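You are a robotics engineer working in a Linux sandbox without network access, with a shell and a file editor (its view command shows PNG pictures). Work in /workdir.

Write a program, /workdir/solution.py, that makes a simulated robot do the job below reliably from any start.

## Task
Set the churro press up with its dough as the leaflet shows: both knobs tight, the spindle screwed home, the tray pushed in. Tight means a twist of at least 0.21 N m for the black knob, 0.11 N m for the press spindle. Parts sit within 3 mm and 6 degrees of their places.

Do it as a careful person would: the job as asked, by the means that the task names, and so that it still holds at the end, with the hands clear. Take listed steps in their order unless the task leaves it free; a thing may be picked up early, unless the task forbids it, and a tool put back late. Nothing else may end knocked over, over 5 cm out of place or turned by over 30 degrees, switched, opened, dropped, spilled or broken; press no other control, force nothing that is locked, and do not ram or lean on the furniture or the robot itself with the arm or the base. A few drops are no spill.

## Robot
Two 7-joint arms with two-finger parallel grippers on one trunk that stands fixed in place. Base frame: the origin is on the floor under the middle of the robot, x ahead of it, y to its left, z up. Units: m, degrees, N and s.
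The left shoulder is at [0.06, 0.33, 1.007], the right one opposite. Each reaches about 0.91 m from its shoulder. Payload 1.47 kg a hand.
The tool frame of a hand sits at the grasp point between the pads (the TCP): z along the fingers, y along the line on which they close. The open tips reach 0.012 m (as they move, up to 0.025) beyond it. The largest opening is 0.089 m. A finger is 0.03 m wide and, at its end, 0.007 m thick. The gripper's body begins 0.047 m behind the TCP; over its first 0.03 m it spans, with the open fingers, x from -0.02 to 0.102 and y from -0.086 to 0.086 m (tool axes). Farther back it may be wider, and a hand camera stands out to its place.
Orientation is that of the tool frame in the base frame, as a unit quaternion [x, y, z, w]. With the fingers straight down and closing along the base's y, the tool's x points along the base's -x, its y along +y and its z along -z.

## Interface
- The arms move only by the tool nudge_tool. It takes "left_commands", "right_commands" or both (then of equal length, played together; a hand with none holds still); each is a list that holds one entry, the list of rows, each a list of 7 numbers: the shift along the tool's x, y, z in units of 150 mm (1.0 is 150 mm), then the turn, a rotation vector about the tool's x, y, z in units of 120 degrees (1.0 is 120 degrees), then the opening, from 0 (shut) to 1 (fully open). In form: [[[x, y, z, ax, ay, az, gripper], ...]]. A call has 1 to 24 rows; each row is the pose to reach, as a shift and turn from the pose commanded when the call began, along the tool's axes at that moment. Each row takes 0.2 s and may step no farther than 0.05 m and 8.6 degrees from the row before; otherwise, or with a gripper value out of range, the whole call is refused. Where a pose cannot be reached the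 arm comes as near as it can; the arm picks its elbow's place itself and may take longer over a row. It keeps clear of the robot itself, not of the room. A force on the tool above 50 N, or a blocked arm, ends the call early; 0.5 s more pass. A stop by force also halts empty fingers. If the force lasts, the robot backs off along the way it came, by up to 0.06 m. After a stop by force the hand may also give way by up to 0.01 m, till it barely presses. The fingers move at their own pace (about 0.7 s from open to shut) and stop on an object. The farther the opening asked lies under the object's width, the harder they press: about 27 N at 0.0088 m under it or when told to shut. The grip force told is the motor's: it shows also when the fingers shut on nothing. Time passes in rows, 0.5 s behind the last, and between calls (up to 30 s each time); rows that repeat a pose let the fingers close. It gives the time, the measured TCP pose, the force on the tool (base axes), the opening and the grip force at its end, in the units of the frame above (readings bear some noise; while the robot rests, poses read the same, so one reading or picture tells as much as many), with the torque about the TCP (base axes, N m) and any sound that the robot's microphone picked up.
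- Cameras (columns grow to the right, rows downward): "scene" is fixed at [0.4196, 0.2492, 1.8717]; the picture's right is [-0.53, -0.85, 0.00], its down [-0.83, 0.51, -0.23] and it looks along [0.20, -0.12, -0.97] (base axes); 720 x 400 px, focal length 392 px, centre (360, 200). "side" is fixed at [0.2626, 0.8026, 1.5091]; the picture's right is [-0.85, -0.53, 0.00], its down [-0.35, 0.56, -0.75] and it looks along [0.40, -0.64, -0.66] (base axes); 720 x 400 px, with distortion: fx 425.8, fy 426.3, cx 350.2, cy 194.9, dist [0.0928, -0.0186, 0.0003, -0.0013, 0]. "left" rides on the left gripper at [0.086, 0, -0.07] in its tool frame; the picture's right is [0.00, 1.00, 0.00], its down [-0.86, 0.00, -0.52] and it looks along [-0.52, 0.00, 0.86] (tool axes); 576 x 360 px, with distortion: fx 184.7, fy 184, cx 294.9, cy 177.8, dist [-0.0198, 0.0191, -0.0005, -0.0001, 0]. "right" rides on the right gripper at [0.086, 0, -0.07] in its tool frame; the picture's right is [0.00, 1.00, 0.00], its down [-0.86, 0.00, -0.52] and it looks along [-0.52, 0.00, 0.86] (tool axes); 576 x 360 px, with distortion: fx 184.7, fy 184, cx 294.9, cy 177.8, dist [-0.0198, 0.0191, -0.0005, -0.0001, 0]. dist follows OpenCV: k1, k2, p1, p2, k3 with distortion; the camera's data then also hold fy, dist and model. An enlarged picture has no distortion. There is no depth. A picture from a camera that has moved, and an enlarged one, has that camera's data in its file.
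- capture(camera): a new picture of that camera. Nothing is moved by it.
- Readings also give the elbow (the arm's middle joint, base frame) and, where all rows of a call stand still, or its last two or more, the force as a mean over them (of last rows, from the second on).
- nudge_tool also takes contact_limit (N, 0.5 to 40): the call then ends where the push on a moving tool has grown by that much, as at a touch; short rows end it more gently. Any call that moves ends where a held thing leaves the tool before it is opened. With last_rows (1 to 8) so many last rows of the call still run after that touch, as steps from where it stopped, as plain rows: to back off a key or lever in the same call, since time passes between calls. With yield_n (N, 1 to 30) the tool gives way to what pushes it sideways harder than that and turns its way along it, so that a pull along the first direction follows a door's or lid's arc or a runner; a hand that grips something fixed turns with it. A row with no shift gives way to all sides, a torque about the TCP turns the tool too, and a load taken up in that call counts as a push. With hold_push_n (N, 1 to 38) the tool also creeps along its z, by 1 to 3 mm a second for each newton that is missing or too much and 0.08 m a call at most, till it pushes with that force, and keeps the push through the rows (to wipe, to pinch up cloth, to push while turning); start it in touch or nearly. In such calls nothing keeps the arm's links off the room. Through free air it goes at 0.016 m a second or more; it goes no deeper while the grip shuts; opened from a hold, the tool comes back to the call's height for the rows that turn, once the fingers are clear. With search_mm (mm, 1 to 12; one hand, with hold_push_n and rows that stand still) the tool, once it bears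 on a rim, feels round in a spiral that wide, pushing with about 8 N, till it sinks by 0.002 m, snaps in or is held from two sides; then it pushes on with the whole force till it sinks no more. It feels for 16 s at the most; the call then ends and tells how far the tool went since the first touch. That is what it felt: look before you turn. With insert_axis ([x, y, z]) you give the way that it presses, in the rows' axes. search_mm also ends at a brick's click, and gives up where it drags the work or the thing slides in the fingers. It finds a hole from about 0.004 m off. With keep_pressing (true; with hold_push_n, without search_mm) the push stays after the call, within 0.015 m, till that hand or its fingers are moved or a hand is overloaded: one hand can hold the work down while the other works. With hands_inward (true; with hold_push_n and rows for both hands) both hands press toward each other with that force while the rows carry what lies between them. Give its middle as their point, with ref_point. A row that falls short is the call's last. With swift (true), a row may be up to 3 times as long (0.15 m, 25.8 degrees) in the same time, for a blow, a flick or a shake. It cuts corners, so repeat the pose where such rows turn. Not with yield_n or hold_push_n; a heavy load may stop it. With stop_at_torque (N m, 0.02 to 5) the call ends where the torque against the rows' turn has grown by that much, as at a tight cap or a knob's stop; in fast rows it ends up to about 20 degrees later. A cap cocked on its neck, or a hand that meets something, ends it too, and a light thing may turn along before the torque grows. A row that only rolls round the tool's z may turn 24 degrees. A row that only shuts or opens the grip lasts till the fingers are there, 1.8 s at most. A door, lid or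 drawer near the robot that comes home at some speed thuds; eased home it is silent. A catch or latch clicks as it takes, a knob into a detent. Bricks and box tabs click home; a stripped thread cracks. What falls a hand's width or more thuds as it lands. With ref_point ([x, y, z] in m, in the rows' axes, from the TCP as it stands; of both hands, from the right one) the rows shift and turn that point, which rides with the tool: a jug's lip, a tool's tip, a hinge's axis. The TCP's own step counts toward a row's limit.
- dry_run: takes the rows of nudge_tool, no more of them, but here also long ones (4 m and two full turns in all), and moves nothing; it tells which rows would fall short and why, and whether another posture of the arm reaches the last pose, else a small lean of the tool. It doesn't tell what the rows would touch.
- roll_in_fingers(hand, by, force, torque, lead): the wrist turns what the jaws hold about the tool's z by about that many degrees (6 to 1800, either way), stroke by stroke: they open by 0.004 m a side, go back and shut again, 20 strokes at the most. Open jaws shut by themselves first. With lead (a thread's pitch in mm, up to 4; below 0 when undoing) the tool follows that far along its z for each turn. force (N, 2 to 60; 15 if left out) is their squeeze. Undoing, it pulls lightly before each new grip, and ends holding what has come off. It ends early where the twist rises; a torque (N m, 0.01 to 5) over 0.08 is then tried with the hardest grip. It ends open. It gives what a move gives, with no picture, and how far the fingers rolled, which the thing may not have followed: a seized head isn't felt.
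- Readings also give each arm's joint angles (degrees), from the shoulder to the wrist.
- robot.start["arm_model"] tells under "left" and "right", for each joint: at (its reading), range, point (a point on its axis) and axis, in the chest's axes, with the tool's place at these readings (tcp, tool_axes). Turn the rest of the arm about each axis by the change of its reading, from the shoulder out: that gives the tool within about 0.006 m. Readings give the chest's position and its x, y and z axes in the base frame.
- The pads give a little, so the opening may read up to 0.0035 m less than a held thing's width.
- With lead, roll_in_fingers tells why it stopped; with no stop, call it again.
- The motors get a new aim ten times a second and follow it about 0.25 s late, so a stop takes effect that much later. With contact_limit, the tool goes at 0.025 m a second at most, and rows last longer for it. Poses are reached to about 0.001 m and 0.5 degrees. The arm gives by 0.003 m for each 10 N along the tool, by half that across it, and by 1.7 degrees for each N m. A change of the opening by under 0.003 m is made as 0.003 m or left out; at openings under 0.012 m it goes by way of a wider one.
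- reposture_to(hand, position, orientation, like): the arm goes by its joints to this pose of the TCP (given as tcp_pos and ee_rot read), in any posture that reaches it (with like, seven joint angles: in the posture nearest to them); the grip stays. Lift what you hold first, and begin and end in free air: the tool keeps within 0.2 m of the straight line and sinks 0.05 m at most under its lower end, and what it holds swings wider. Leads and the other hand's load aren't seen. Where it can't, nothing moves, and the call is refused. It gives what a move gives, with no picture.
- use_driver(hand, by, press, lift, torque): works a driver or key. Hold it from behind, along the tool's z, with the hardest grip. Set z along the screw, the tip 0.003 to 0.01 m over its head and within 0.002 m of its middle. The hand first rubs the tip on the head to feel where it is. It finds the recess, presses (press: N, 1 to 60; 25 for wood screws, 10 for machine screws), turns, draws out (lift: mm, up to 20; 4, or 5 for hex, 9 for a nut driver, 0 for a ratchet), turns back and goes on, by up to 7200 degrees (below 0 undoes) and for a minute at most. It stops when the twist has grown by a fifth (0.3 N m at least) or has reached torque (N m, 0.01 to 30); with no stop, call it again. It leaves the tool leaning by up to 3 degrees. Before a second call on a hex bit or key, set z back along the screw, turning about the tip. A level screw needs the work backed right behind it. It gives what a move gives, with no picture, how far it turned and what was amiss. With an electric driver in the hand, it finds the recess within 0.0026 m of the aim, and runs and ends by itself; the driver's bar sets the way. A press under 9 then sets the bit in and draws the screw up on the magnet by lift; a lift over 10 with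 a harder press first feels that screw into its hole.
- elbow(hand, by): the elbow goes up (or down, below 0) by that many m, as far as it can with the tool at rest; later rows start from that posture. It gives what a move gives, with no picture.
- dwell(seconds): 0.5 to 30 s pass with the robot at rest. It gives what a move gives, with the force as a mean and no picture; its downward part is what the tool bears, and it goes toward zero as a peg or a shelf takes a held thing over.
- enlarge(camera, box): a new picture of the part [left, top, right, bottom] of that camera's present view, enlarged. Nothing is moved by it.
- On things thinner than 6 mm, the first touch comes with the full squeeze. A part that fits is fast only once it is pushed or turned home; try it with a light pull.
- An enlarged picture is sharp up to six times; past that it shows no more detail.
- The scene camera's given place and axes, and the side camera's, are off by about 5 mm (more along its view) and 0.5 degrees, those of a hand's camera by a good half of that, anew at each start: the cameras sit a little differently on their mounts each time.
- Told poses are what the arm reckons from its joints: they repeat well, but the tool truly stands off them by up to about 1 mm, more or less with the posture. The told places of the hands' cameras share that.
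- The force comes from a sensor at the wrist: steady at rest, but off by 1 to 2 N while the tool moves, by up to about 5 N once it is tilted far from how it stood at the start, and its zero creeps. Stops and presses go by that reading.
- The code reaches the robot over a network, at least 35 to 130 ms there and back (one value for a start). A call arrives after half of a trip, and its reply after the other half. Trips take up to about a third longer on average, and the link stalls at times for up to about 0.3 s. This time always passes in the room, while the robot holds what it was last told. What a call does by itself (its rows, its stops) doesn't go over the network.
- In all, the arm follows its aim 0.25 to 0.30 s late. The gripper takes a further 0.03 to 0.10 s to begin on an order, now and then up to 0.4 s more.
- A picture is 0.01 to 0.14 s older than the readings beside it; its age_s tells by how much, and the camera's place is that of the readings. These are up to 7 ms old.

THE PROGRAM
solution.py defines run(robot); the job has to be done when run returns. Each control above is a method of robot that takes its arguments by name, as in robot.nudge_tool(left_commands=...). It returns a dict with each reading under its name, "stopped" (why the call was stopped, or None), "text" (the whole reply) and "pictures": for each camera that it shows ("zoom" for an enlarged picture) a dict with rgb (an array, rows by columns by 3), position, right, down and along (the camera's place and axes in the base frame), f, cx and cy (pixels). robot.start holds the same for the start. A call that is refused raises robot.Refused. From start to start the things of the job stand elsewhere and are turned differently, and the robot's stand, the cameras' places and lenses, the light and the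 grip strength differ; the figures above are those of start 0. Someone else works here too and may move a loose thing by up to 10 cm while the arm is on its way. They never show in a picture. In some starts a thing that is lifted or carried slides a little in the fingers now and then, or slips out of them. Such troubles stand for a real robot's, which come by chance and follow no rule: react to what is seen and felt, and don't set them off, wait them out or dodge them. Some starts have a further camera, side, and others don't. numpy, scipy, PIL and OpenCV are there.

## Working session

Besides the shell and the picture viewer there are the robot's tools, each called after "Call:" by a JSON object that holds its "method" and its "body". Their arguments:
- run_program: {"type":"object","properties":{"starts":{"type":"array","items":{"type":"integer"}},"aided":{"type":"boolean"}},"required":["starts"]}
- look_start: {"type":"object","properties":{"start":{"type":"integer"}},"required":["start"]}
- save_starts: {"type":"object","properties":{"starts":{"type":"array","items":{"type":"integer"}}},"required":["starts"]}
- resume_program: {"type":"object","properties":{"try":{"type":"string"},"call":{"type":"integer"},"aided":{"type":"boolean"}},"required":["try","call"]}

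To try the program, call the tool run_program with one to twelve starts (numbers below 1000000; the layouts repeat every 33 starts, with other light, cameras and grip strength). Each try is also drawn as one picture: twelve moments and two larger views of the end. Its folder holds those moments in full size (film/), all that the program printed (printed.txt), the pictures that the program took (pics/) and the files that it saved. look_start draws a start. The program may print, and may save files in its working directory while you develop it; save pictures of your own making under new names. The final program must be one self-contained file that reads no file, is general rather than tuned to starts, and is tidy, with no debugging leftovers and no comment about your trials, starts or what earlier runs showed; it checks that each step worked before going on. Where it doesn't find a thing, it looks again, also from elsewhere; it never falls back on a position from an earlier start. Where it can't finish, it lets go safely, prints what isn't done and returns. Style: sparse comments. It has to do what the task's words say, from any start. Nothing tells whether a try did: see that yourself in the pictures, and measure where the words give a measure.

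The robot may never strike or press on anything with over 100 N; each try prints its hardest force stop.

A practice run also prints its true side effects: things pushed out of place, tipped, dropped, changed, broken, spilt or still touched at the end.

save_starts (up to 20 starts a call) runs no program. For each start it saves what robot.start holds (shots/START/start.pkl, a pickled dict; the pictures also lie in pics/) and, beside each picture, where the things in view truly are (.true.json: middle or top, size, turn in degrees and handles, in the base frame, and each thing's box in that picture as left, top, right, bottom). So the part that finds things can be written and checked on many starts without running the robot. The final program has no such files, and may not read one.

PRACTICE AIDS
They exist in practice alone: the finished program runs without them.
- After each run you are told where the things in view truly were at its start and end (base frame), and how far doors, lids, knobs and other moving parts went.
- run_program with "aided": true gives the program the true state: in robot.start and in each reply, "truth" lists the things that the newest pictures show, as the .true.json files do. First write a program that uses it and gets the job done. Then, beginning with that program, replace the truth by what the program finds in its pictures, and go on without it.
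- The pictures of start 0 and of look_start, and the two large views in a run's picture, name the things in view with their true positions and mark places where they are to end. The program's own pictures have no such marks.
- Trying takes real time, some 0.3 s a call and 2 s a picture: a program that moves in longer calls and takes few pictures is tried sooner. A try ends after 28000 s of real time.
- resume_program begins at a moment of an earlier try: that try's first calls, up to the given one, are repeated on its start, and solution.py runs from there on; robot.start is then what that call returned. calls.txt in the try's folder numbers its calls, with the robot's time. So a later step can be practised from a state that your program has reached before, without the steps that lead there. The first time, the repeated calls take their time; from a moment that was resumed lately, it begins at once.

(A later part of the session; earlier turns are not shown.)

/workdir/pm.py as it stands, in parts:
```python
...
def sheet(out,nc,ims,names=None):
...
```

```bash
cd /workdir && ls && ls src runs && cat src/a_geom.py src/b_view.py src/c_arm.py
```

```text
base0.py
exp1.py
k0.py
mont.py
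pics
pm.py
runs
shots
solution.py
src
start0
t1.py
t1.txt
t2.py
t3.py
t4.py
t5.py
t6.py
t7.py
v0.py
runs:
001_start0
004_start0
005_start0
006_start0
007_start0
008_start0
008_start11
008_start12
008_start14
008_start16
008_start19
008_start2
008_start21
008_start22
008_start4
008_start6
008_start9

src:
a_geom.py
b_view.py
c_arm.py
"""Assembles the churro press as its leaflet shows.

Die, seal, barrel, dough, piston, yoke, both knobs, spindle, tray. The hands lean
forward, which gives them the reach and lets their cameras look down on what they hold.
Shapes are written in mm; everything else is in m, degrees, N and N m.
"""
import math
from collections import namedtuple

import cv2
import numpy as np
from scipy.optimize import least_squares
from scipy.spatial.transform import Rotation

MM = 0.001
UP = np.array([0.0, 0.0, 1.0])
FULL_GAP = 0.089
LENS_AT = np.array([0.086, 0.0, -0.07])
LENS_AXES = np.array([[0.0, -0.857, -0.515], [1.0, 0.0, 0.0], [0.0, -0.515, 0.857]])


class Failed(Exception):
    """A step cannot be done."""


class Retry(Exception):
    """A step went wrong in a way that another attempt can mend."""


# ---------------------------------------------------------------- geometry

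def turned(vector):
    return Rotation.from_rotvec(vector, degrees=True).as_matrix()


def turn_of(matrix):
    return Rotation.from_matrix(matrix).as_rotvec(degrees=True)


def about_z(angle):
    return turned(UP * angle)


def ahead(heading):
    return np.array([math.cos(math.radians(heading)), math.sin(math.radians(heading)), 0.0])


def wrapped(angle, period=360.0):
    return (angle + period / 2) % period - period / 2


def leaning(heading, lean):
    """Tool axes: fingers tipped from the vertical toward the heading, camera on top."""
    return about_z(heading) @ turned([0, -lean, 0]) @ np.diag([1.0, -1.0, -1.0])


def apart(a, b):
    return math.hypot(a[0] - b[0], a[1] - b[1])


class Pose(namedtuple("Pose", "p R")):
    """A place and its axes; a part's x points away from the robot, its z up."""

    def __matmul__(self, other):
        return Pose(self.p + self.R @ other.p, self.R @ other.R)

    def inverse(self):
        return Pose(-self.R.T @ self.p, self.R.T)

    def at(self, x=0.0, y=0.0, z=0.0):
        return Pose(self.p + self.R @ [x, y, z], self.R)

    def moved(self, shift):
        return Pose(self.p + shift, self.R)

    def swung(self, vector, pivot):
        R = turned(vector)
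        return Pose(pivot + R @ (self.p - pivot), R @ self.R)

    def toward(self, other, share):
        return Pose(self.p + share * (other.p - self.p), turned(share * turn_of(other.R @ self.R.T)) @ self.R)

    @property
    def heading(self):
        return math.degrees(math.atan2(-self.R[0, 1], self.R[1, 1]))

    @property
    def tilt(self):
        return math.degrees(math.acos(min(1.0, self.R[2, 2])))


def upright(place, heading=0.0):
    return Pose(np.array(place, float), about_z(heading))


def tip_reach(gap):
    """How far the finger tips stand beyond the TCP; they swing on links."""
    return math.sqrt(0.055 ** 2 - (gap / 2 - 0.009) ** 2) - 0.030


def grip_pose(corner, heading, lean, gap):
    """The tool pose that puts the pads' lowest corners on either side of this point."""
    R = leaning(heading, lean)
    return Pose(corner - R @ [-0.015, 0.0, tip_reach(gap)], R)


class View:
    def __init__(self, picture, mount=np.zeros(6), tool=None, gap=None):
        self.picture,self.mount,self.tool,self.gap=picture,mount,tool,gap
# ---------------------------------------------------------------- arms

class Chain:
    """The kinematics of one arm."""
    EASY = np.radians([0, 30, 0, 100, 0, 30, 0])

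    def __init__(self, start, side):
        model = start["arm_model"][side]
        chest, axes = np.array(start["chest position"]), np.array(start["chest axes"])
        self.zero = np.radians(model["at"])
        self.low, self.high = np.radians(np.array(model["range"]) + [8, -8]).T
        self.points = np.array(model["point"]) @ axes + chest
        self.axes = np.array(model["axis"]) @ axes
        self.tool = Pose(np.array(model["tcp"]) @ axes + chest, (np.array(model["tool_axes"]) @ axes).T)
        self.shoulder = self.points[1]
        self.wrist = self.tool.R.T @ (self.points[6] - self.tool.p) - [0, 0, 0.097]
        self.span = np.linalg.norm(self.points[3] - self.points[1]) + np.linalg.norm(self.points[5] - self.points[3])

    def slack(self, pose):
        """How far the arm is from full stretch at this pose."""
        way = pose.p + pose.R @ self.wrist - self.shoulder
        along = way @ pose.R[:, 2]
        return self.span - math.hypot(along, math.sqrt(way @ way - along ** 2) - 0.076)

    def forward(self, joints):
        frame, points, axes = Pose(np.zeros(3), np.eye(3)), [], []
        for point, axis, angle in zip(self.points, self.axes, np.degrees(joints - self.zero)):
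            points.append(frame.p + frame.R @ point)
            axes.append(frame.R @ axis)
            frame = frame.swung(axes[-1] * angle, points[-1])
        return frame @ self.tool, np.array(points), np.array(axes)

    def posture(self, goal):
        """Joint angles near the easy posture that reach the goal."""
        joints = self.EASY.copy()
        for i in range(45):
            pose, points, axes = self.forward(joints)
            error = np.r_[goal.p - pose.p, 0.3 * np.radians(turn_of(goal.R @ pose.R.T))]
            J = np.vstack([np.cross(axes, pose.p - points).T, 0.3 * axes.T])
            inverse = J.T @ np.linalg.inv(J @ J.T + 1e-4 * np.eye(6))
            step = inverse @ error + (np.eye(7) - inverse @ J) @ (self.EASY - joints) * (0.2 if i < 35 else 0)
            joints = np.clip(joints + step * min(1.0, 0.3 / (abs(step).max() + 1e-9)), self.low, self.high)
        return np.degrees(joints)


class Hand:
    """One arm with its gripper and camera."""

    def __init__(self, robot, side):
        self.robot, self.side = robot, side
        self.state = robot.start
        self.chain = Chain(robot.start, side)
        self.lens = robot.start["pictures"][side]
        self.mount = np.zeros(6)
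        self.opening = self.gap

    def reading(self, name):
        return np.array(self.state[f"{self.side}_{name}"], float)

    @property
    def pose(self):
        return Pose(self.reading("tcp_pos"), Rotation.from_quat(self.reading("ee_rot")).as_matrix())

    @property
    def gap(self):
        return float(self.reading("finger_gap"))

    @property
    def squeeze(self):
        return float(self.reading("grip_force"))

    def play(self, rows, origin=None, **options):
        """Runs rows of (pose, opening); tells why they were cut short, if they were."""
        back = (origin or self.pose).inverse()
        commands = []
        for pose, opening in rows:
            step = back @ pose
            commands.append([float(v) for v in (*step.p / 0.15, *turn_of(step.R) / 120, min(1.0, opening / FULL_GAP))])
        self.state = self.robot.nudge_tool(**{f"{self.side}_commands": [commands]}, **options)
        if not self.state["stopped"]:
            self.opening = rows[-1][1]
        return self.state["stopped"]

    def move(self, goal, step=0.035, rest=1, **options):
        """A straight move in even rows; tells why it was cut short, if it was."""
        for _ in range(8):
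            start = self.pose
            count = max(1, math.ceil(np.linalg.norm(goal.p - start.p) / step),
                        math.ceil(np.linalg.norm(turn_of(goal.R @ start.R.T)) / 7))
            rows = [(start.toward(goal, min(1.0, (i + 1) / count)), self.opening) for i in range(count + rest)]
            stopped = self.play(rows[:24], **options)
            if stopped or count <= 24:
                break
        return stopped

    def go(self, goal, exact=False, step=0.035):
        """A move through free air."""
        stopped = self.move(goal, step)
        for _ in range(3):
            off = np.linalg.norm(goal.p - self.pose.p) + MM * np.linalg.norm(turn_of(goal.R @ self.pose.R.T))
            if stopped or off < (0.55 if exact else 4) * MM:
                break
            stopped = self.move(goal)
        if stopped or np.linalg.norm(goal.p - self.pose.p) > 0.01:
            raise Retry(f"the {self.side} hand did not get there ({stopped})")

    def travel(self, goal):
        """A long move of the empty hand, high over the table, into an easy posture."""
        try:
            self.state = self.robot.reposture_to(
                hand=self.side, position=goal.p.tolist(), orientation=Rotation.from_matrix(goal.R).as_quat().tolist(),
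                like=self.chain.posture(goal).tolist())
        except self.robot.Refused:
            self.go(goal)

    def set_gap(self, opening):
        self.opening = opening
        self.play([(self.pose, opening)] * 2)

    def rest(self):
        """Force and torque at rest."""
        self.state = self.robot.dwell(seconds=0.5)
        return self.reading("contact_force"), self.reading("moment")

    def look(self, point=None, size=None):
        """A picture that spans this size round the point, or the camera's whole field."""
        height, width = self.lens["rgb"].shape[:2]
        box = [0, 0, width, height]
        if point is not None:
            eye = self.pose @ Pose(LENS_AT, LENS_AXES)
            x, y, z = eye.R.T @ (point - eye.p)
            half = np.clip(self.lens["f"] * size / 2 / z, height / 12, height / 2) * np.array([width / height, 1])
            middle = np.array([x, y]) * self.lens["f"] / z + [self.lens["cx"], self.lens["cy"]]
            middle = np.clip(middle, half, [width, height] - half)
            box = [int(round(v)) for v in (*(middle - half), *(middle + half))]
        picture = self.robot.enlarge(camera=self.side, box=box)["pictures"]["zoom"]
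        return View(picture, self.mount, self.pose, self.gap)
```

```bash
cd /workdir && cat exp1.py v0.py pm.py && cat k0.py
```

```text
import pickle
def truth(r):
    T={}
    for t in r['truth']: T.setdefault(t['name'],[]).append(t)
    return T
def run(robot):
    T=truth(robot.start); H={s:Hand(robot,s) for s in('left','right')}; out={'truth':T}
    def keep(n,v): out[n]=dict(picture=v.picture,tool=tuple(v.tool),gap=v.gap)
    st=T['press stand'][0]; S=upright([*st['centre'][:2],0.74],st['yaw']+90).at(0.025)
    for s,y in(('left',0.36),('right',-0.2)):
        h=H[s]; g=Pose(np.array([0.56,y,1.08]),leaning(0,31)); print(h.chain.posture(g).round()); h.travel(g); print(h.state['text'][:600] if s=='left' else '',h.reading('joint angles'))
    for s,y in(('left',0.33),('right',-0.14)):
        h=H[s]; h.rest(); keep(s+'_full',h.look()); keep(s+'_survey',h.look(np.array([0.68,y,0.74]),0.48))
    out['scene']=dict(picture=robot.capture(camera='scene')['pictures']['scene'])
    for s,views in(('left',[(-20,31,0,0,.33),(-60,25,0,.03,.37),(20,45,-.05,0,.32),(-20,60,-.16,.05,.27)]),('right',[(35,45,-.04,-.03,.33),(5,50,-.06,-.02,.35),(70,45,0,-.06,.32),(35,65,-.15,-.10,.27)])):
        h=H[s]
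        for i,(a,l,dx,dy,dz) in enumerate(views):
            R=leaning(a,l); g=Pose(S.p+[dx,dy,dz]-R@LENS_AT,R)
            if i==0: h.travel(g)
            h.go(g); print(s,i,g.p.round(3),round(h.chain.slack(g),3),h.reading('joint angles'))
            keep(f'{s}_c{i}_all',h.look(S.at(-0.025,0,0.04).p,0.2)); keep(f'{s}_c{i}_top',h.look(S.at(0,0,0.13).p,0.13))
        h.travel(Pose(np.array([0.45,0.45 if s=='left' else -0.45,1.08]),leaning(0,31)))
    pickle.dump(out,open('views.pkl','wb'))
import pickle,numpy as np,cv2,math
from scipy.optimize import least_squares
from scipy.ndimage import map_coordinates
from scipy.spatial.transform import Rotation as Rot
def rz(a): 
    c,s=math.cos(math.radians(a)),math.sin(math.radians(a)); return np.array([[c,-s,0],[s,c,0],[0,0,1.]])
class View:
    def __init__(s,p,fix=np.zeros(6)):
        s.c0=np.array(p['position'],float); s.R0=np.array([p['right'],p['down'],p['along']],float).T
        s.f,s.cx,s.cy=p['f'],p['cx'],p['cy']; s.rgb=p['rgb']
        s.img=cv2.GaussianBlur(np.sqrt(p['rgb'].astype(np.float32)+4),(0,0),0.8)
        s.mount(fix)
    def mount(s,fix):
        s.c=s.c0+s.R0@fix[:3]; s.R=s.R0@Rot.from_rotvec(fix[3:]).as_matrix()
    def px(s,P):
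        q=(np.asarray(P)-s.c)@s.R
        return q[...,:2]/q[...,2:]*s.f+[s.cx-.5,s.cy-.5]
    def at(s,uv):
        return np.stack([map_coordinates(s.img[...,k],[uv[...,1],uv[...,0]],order=1,mode='nearest') for k in range(3)],-1)
    def edges(s,P,T,r):
        uv=s.px(P); t=s.px(P+T*1e-4)-uv; t/=np.linalg.norm(t,axis=1)[:,None]; n=t[:,::-1]*[1,-1]
        k=np.arange(-r-1,r+1.01,0.5)
        prof=sum(s.at(uv[:,None]+n[:,None]*k[None,:,None]+t[:,None]*j) for j in(-1.5,0,1.5))/3
        g=np.linalg.norm(prof[:,2:]-prof[:,:-2],axis=2); k=k[1:-1]
        i=np.argmax((g*np.exp(-0.5*(k/r)**2))[:,1:-1],1)+1; j=np.arange(len(P))
        a,b,c=g[j,i-1],g[j,i],g[j,i+1]
        ok=(b>=a)&(b>=c)&(b>0.06)
        d=k[i]+0.25*(a-c)/np.minimum(a-2*b+c,-1e-9)
        H,W=s.rgb.shape[:2]
        ok&=(uv[:,0]>r+2)&(uv[:,0]<W-r-3)&(uv[:,1]>r+2)&(uv[:,1]<H-r-3)
        return uv+n*d[:,None],n,ok,b
def circ(x,y,z,r,n=48):
    a=np.arange(n)*2*np.pi/n; c,s=np.cos(a),np.sin(a)
    return np.c_[x+r*c,y+r*s,np.full(n,z)],np.c_[-s,c,0*c]
def line(a,b,n=24):
    a,b=np.array(a,float),np.array(b,float); t=(np.arange(n)+.5)/n
    return a+(b-a)*t[:,None],np.tile((b-a)/np.linalg.norm(b-a),(n,1))
def rect(x0,x1,y0,y1,z,m,n=24):
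    return [line([x0+m,y0,z],[x1-m,y0,z],n),line([x1,y0+m,z],[x1,y1-m,z],n),line([x1-m,y1,z],[x0+m,y1,z],n),line([x0,y1-m,z],[x0,y0+m,z],n)]
def draw(v,P,col=(255,0,255),k=1):
    im=cv2.resize(v.rgb,None,fx=k,fy=k,interpolation=cv2.INTER_CUBIC)
    for u in v.px(P): cv2.circle(im,tuple(np.round(((u+.5)*k-.5)*16).astype(int)),12,col,-1,cv2.LINE_AA,4)
    return im
import sys,cv2,pickle,numpy as np
def sheet(out,nc,ims,names=None):
    H=max(i.shape[0] for i in ims); W=max(i.shape[1] for i in ims)
    nr=(len(ims)+nc-1)//nc
    m=np.zeros((nr*H,nc*W,3),np.uint8)
    for k,i in enumerate(ims):
        i=np.ascontiguousarray(i)
        if names: cv2.putText(i,names[k],(4,14),0,0.5,(255,255,0),1)
        m[k//nc*H:k//nc*H+i.shape[0],k%nc*W:k%nc*W+i.shape[1]]=i
    cv2.imwrite(out,m[...,::-1])
if __name__=='__main__':
    fs=sys.argv[3:]
    sheet(sys.argv[1],int(sys.argv[2]),[pickle.load(open(f,'rb'))['rgb'].copy() for f in fs],[f.split('/')[-1][:-4] for f in fs])
import numpy as np, math, pickle, json, glob
from scipy.spatial.transform import Rotation as Rot
def over(yaw=0.0,pitch=0.0):
    return Rot.from_euler('z',yaw,degrees=True).as_matrix()@Rot.from_euler('y',-pitch,degrees=True).as_matrix()@np.diag([1.,-1,-1])
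def spin(a,t):
    K=np.array([[0,-a[2],a[1]],[a[2],0,-a[0]],[-a[1],a[0],0]]); return np.eye(3)+math.sin(t)*K+(1-math.cos(t))*K@K
class Chain:
    def __init__(s,start,h):
        m=start['arm_model'][h]; c=np.array(start['chest position'])
        s.at=np.radians(m['at']); s.lo,s.hi=np.radians(m['range']).T
        s.pt=np.array(m['point'])+c; s.ax=np.array(m['axis']); s.ax/=np.linalg.norm(s.ax,axis=1)[:,None]
        s.tcp=np.array(m['tcp'])+c; s.R=np.array(m['tool_axes']).T
    def fk(s,q):
        R=np.eye(3);t=np.zeros(3);pts=[];axs=[]
        for i in range(7):
            p=R@s.pt[i]+t;a=R@s.ax[i];pts.append(p);axs.append(a)
            S=spin(a,q[i]-s.at[i]); R=S@R; t=S@(t-p)+p
        return R@s.tcp+t,R@s.R,np.array(pts),np.array(axs)
    def ik(s,p,R,q,rest=None,n=80):
        q=q.copy()
        for i in range(n):
            p0,R0,pts,axs=s.fk(q)
            e=np.r_[p-p0,0.3*Rot.from_matrix(R@R0.T).as_rotvec()]
            J=np.vstack([np.cross(axs,p0-pts).T,0.3*axs.T])
            Ji=J.T@np.linalg.inv(J@J.T+1e-4*np.eye(6))
            d=Ji@e
            if rest is not None and i<n-15: d+=(np.eye(7)-Ji@J)@(0.2*(rest-q))
            d*=min(1,0.3/max(abs(d).max(),1e-9))
            q=np.clip(q+d,s.lo+0.05,s.hi-0.05)
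            if abs(d).max()<1e-4: break
        return q,np.linalg.norm(e)
def layout(s):
    T={}
    for f in sorted(glob.glob(f'shots/{s}/pics/*.true.json')):
        for t in json.load(open(f))['things']:
            if t not in T.setdefault(t['name'],[]): T[t['name']].append(t)
    return T
```

```bash
cd /workdir && cat > /tmp/s1.py <<'E'
import pickle,sys
sys.path.insert(0,'/workdir')
from pm import sheet
ims=[];names=[]
for s in (0,4,11):
    d=pickle.load(open(f'runs/008_start{s}/views.pkl','rb'))
    for k in('left_full','left_survey','right_full','right_survey'):
        ims.append(d[k]['picture']['rgb'].copy()); names.append(f'{s} {k}'); print(k,d[k]['picture']['rgb'].shape,d[k]['picture']['f'])
sheet('/tmp/m.png',2,ims,names)
print(d['truth'])
print({k:v for k,v in d['left_full']['picture'].items() if k!='rgb'})
E
python3 /tmp/s1.py; ls start0/pics
```

```text
left_full (358, 576, 3) 183.0
left_survey (358, 576, 3) 328.2
right_full (358, 576, 3) 183.0
right_survey (358, 576, 3) 328.2
left_full (358, 576, 3) 183.0
left_survey (358, 576, 3) 328.2
right_full (358, 576, 3) 183.0
right_survey (358, 576, 3) 328.2
left_full (358, 576, 3) 183.0
left_survey (358, 576, 3) 328.2
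right_full (358, 576, 3) 183.0
right_survey (358, 576, 3) 328.2
{'press stand': [{'name': 'press stand', 'centre': [0.666, 0.117, 0.84], 'size': [0.18, 0.17, 0.2], 'yaw': -124.0, 'tilt': 0, 'foot_top_z': [0.74, 0.94]}], 'star die': [{'name': 'star die', 'centre': [0.77, 0.464, 0.771], 'size': [0.056, 0.056, 0.034], 'yaw': -122.0, 'tilt': 0, 'foot_top_z': [0.754, 0.788]}], 'barrel seal': [{'name': 'barrel seal', 'centre': [0.616, 0.482, 0.742], 'size': [0.055, 0.055, 0.005], 'yaw': -99.0, 'tilt': 0, 'foot_top_z': [0.74, 0.745]}], 'press barrel': [{'name': 'press barrel', 'centre': [0.612, 0.317, 0.79], 'size': [0.051, 0.051, 0.1], 'yaw': -63.0, 'tilt': 0, 'foot_top_z': [0.74, 0.84]}], 'chilled dough': [{'name': 'chilled dough', 'centre': [0.601, -0.337, 0.773], 'size': [0.04, 0.04, 0.058], 'yaw': -116.0, 'tilt': 0, 'foot_top_z': [0.744, 0.802]}], 'press piston': [{'name': 'press piston', 'centre': [0.624, 0.408, 0.755], 'size': [0.042, 0.042, 0.03], 'yaw': -89.0, 'tilt': 0, 'foot_top_z': [0.74, 0.77]}], 'press yoke': [{'name': 'press yoke', 'centre': [0.81, -0.161, 0.753], 'size': [0.15, 0.057, 0.026], 'yaw': -64.0, 'tilt': 0, 'foot_top_z': [0.74, 0.766]}], 'catch tray': [{'name': 'catch tray', 'centre': [0.616, -0.094, 0.75], 'size': [0.082, 0.15, 0.02], 'yaw': -96.0, 'tilt': 0, 'foot_top_z': [0.74, 0.76]}], 'black knob': [{'name': 'black knob', 'centre': [0.557, -0.184, 0.751], 'size': [0.03, 0.031, 0.023], 'yaw': -74.0, 'tilt': 0, 'foot_top_z': [0.74, 0.763]}, {'name': 'black knob', 'centre': [0.642, -0.192, 0.751], 'size': [0.03, 0.031, 0.023], 'yaw': -114.0, 'tilt': 0, 'foot_top_z': [0.74, 0.763]}], 'press spindle': [{'name': 'press spindle', 'centre': [0.717, 0.379, 0.796], 'size': [0.048, 0.048, 0.104], 'yaw': -122.0, 'tilt': 0, 'foot_top_z': [0.744, 0.848]}], 'parts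 block': [{'name': 'parts block', 'centre': [0.743, 0.421, 0.755], 'size': [0.19, 0.07, 0.03], 'yaw': -122.0, 'tilt': 0, 'foot_top_z': [0.74, 0.77]}]}
{'position': array([0.5971, 0.3603, 1.1846]), 'right': array([ 0.0027, -1.    ,  0.0029]), 'down': array([-1.    , -0.0027,  0.0018]), 'along': array([-0.0018, -0.0029, -1.    ]), 'f': 183.0, 'cx': 292.9, 'cy': 176.7, 'age_s': 0.048}
000_left.json
000_left.png
000_right.json
000_right.png
000_scene.json
000_scene.png
000_side.json
000_side.png
```

View /tmp/m.png

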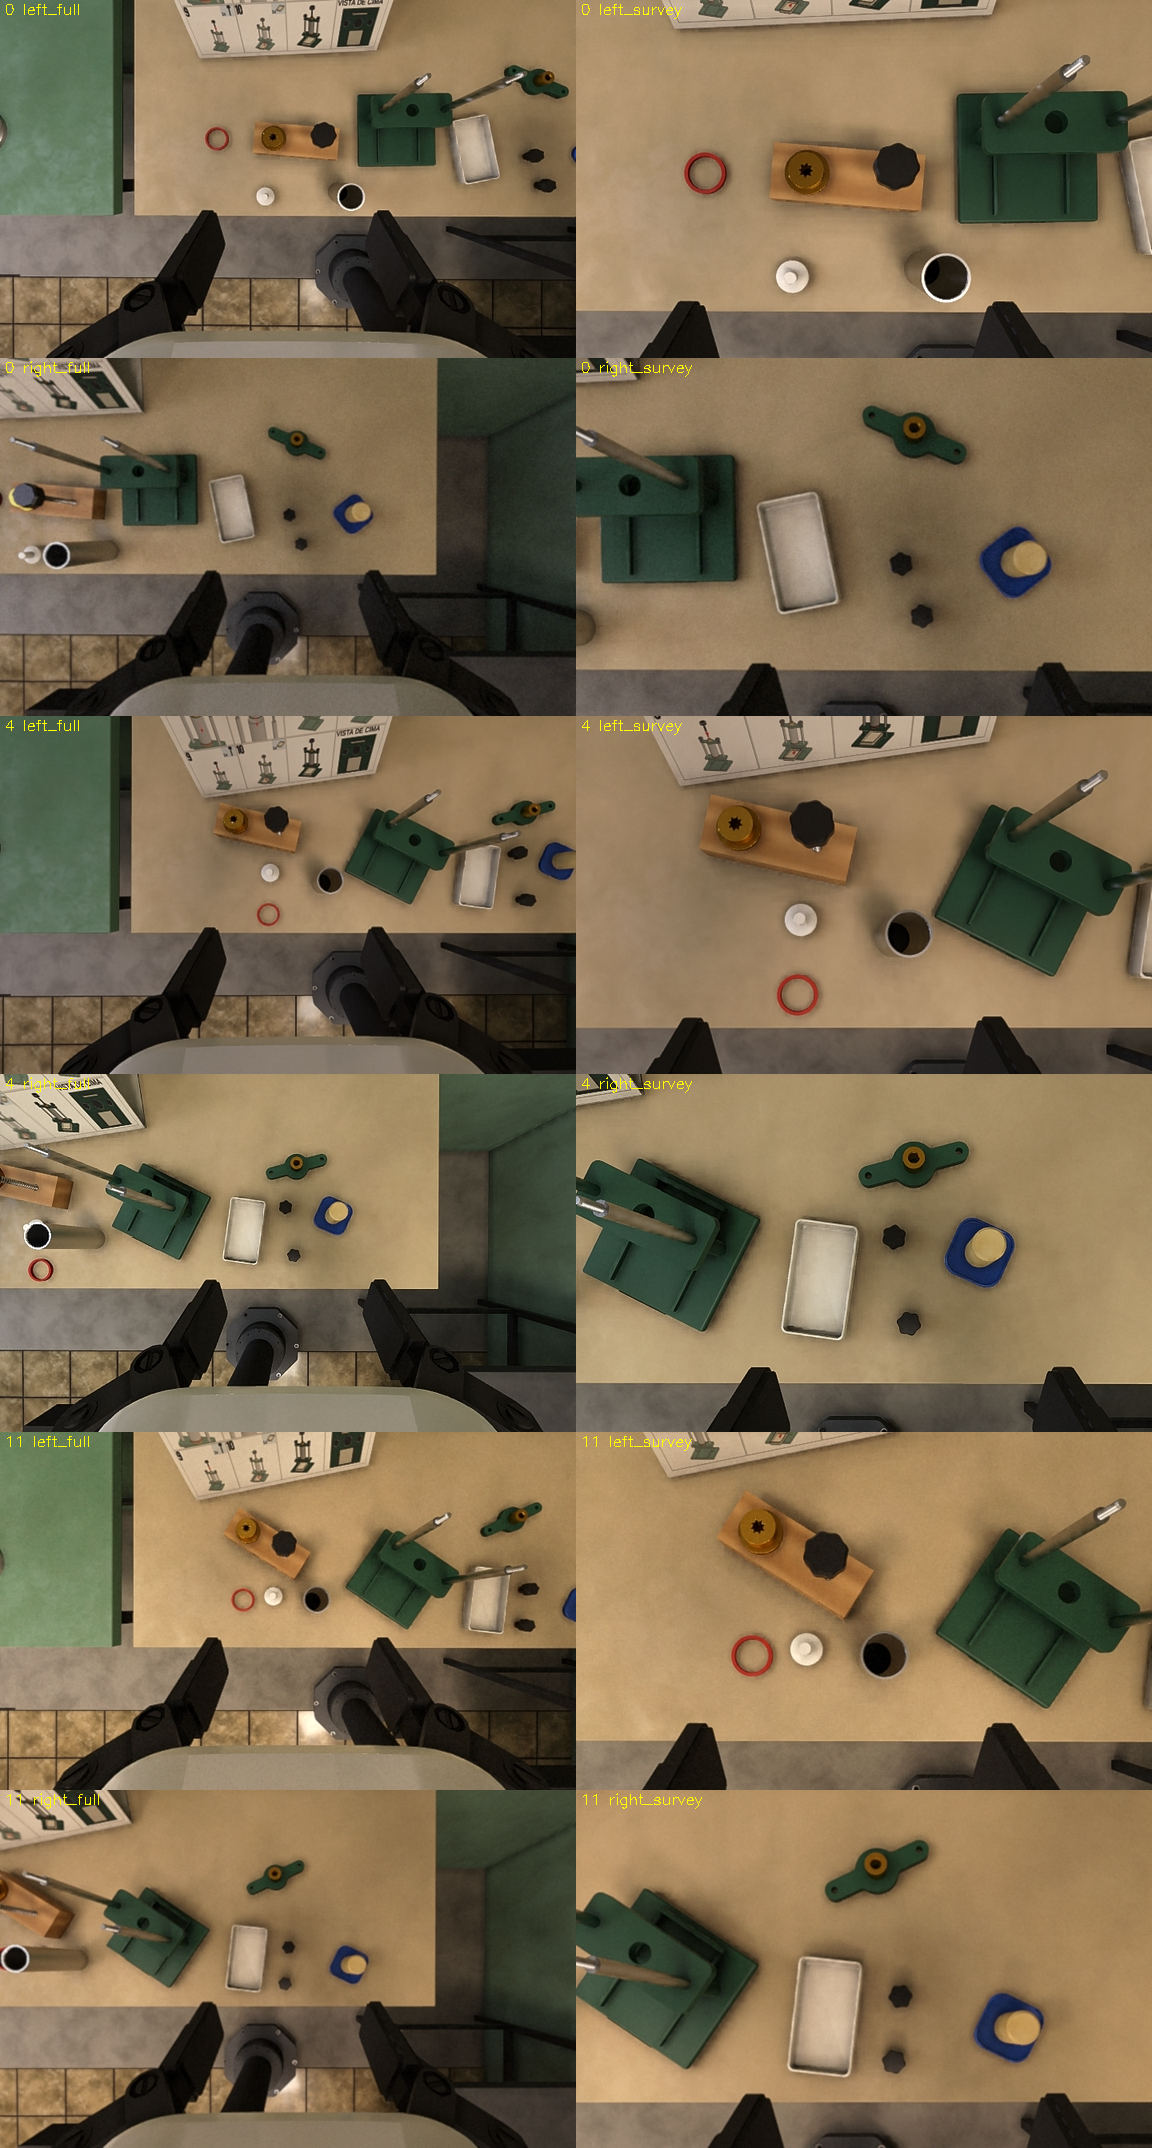

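```bash
cd /workdir && ls runs/005_start0 runs/006_start0 runs/007_start0 && python3 pm.py /tmp/m.png 3 runs/005_start0/*_top.pkl && python3 pm.py /tmp/m2.png 3 runs/005_start0/*_side.pkl
```

```text
runs/005_start0:
barrel_side.pkl
barrel_top.pkl
calls.txt
die_side.pkl
die_top.pkl
dough_side.pkl
dough_top.pkl
film
film.png
knob_side.pkl
knob_top.pkl
pics
piston_side.pkl
piston_top.pkl
printed.txt
seal_side.pkl
seal_top.pkl
solution.py
spindle_side.pkl
spindle_top.pkl
stand_side.pkl
stand_top.pkl
tray_side.pkl
tray_top.pkl
yoke_side.pkl
yoke_top.pkl

runs/006_start0:
calls.txt
film
film.png
g6_pose.pkl
g6_scene.pkl
g6_side.pkl
g7_pose.pkl
g7_scene.pkl
g7_side.pkl
g8_pose.pkl
g8_scene.pkl
g8_side.pkl
g9_pose.pkl
g9_scene.pkl
g9_side.pkl
pics
printed.txt
s0_all.pkl
s0_f.pkl
s0_l.pkl
s0_m.pkl
s0_r.pkl
s1_all.pkl
s1_f.pkl
s1_l.pkl
s1_m.pkl
s1_r.pkl
s2_all.pkl
s2_f.pkl
s2_l.pkl
s2_m.pkl
s2_r.pkl
s3_all.pkl
s3_f.pkl
s3_l.pkl
s3_m.pkl
s3_r.pkl
s4_all.pkl
s4_f.pkl
s4_l.pkl
s4_m.pkl
s4_r.pkl
s5_all.pkl
s5_f.pkl
s5_l.pkl
s5_m.pkl
s5_r.pkl
solution.py

runs/007_start0:
calls.txt
dough0.034.pkl
dough0.037.pkl
dough0.04.pkl
dough0.043.pkl
dough0.046.pkl
dough_after.pkl
film
film.png
pics
printed.txt
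seal0.046.pkl
seal0.049.pkl
seal0.052.pkl
seal0.055.pkl
seal0.058.pkl
seal_after.pkl
seal_up.pkl
solution.py
```

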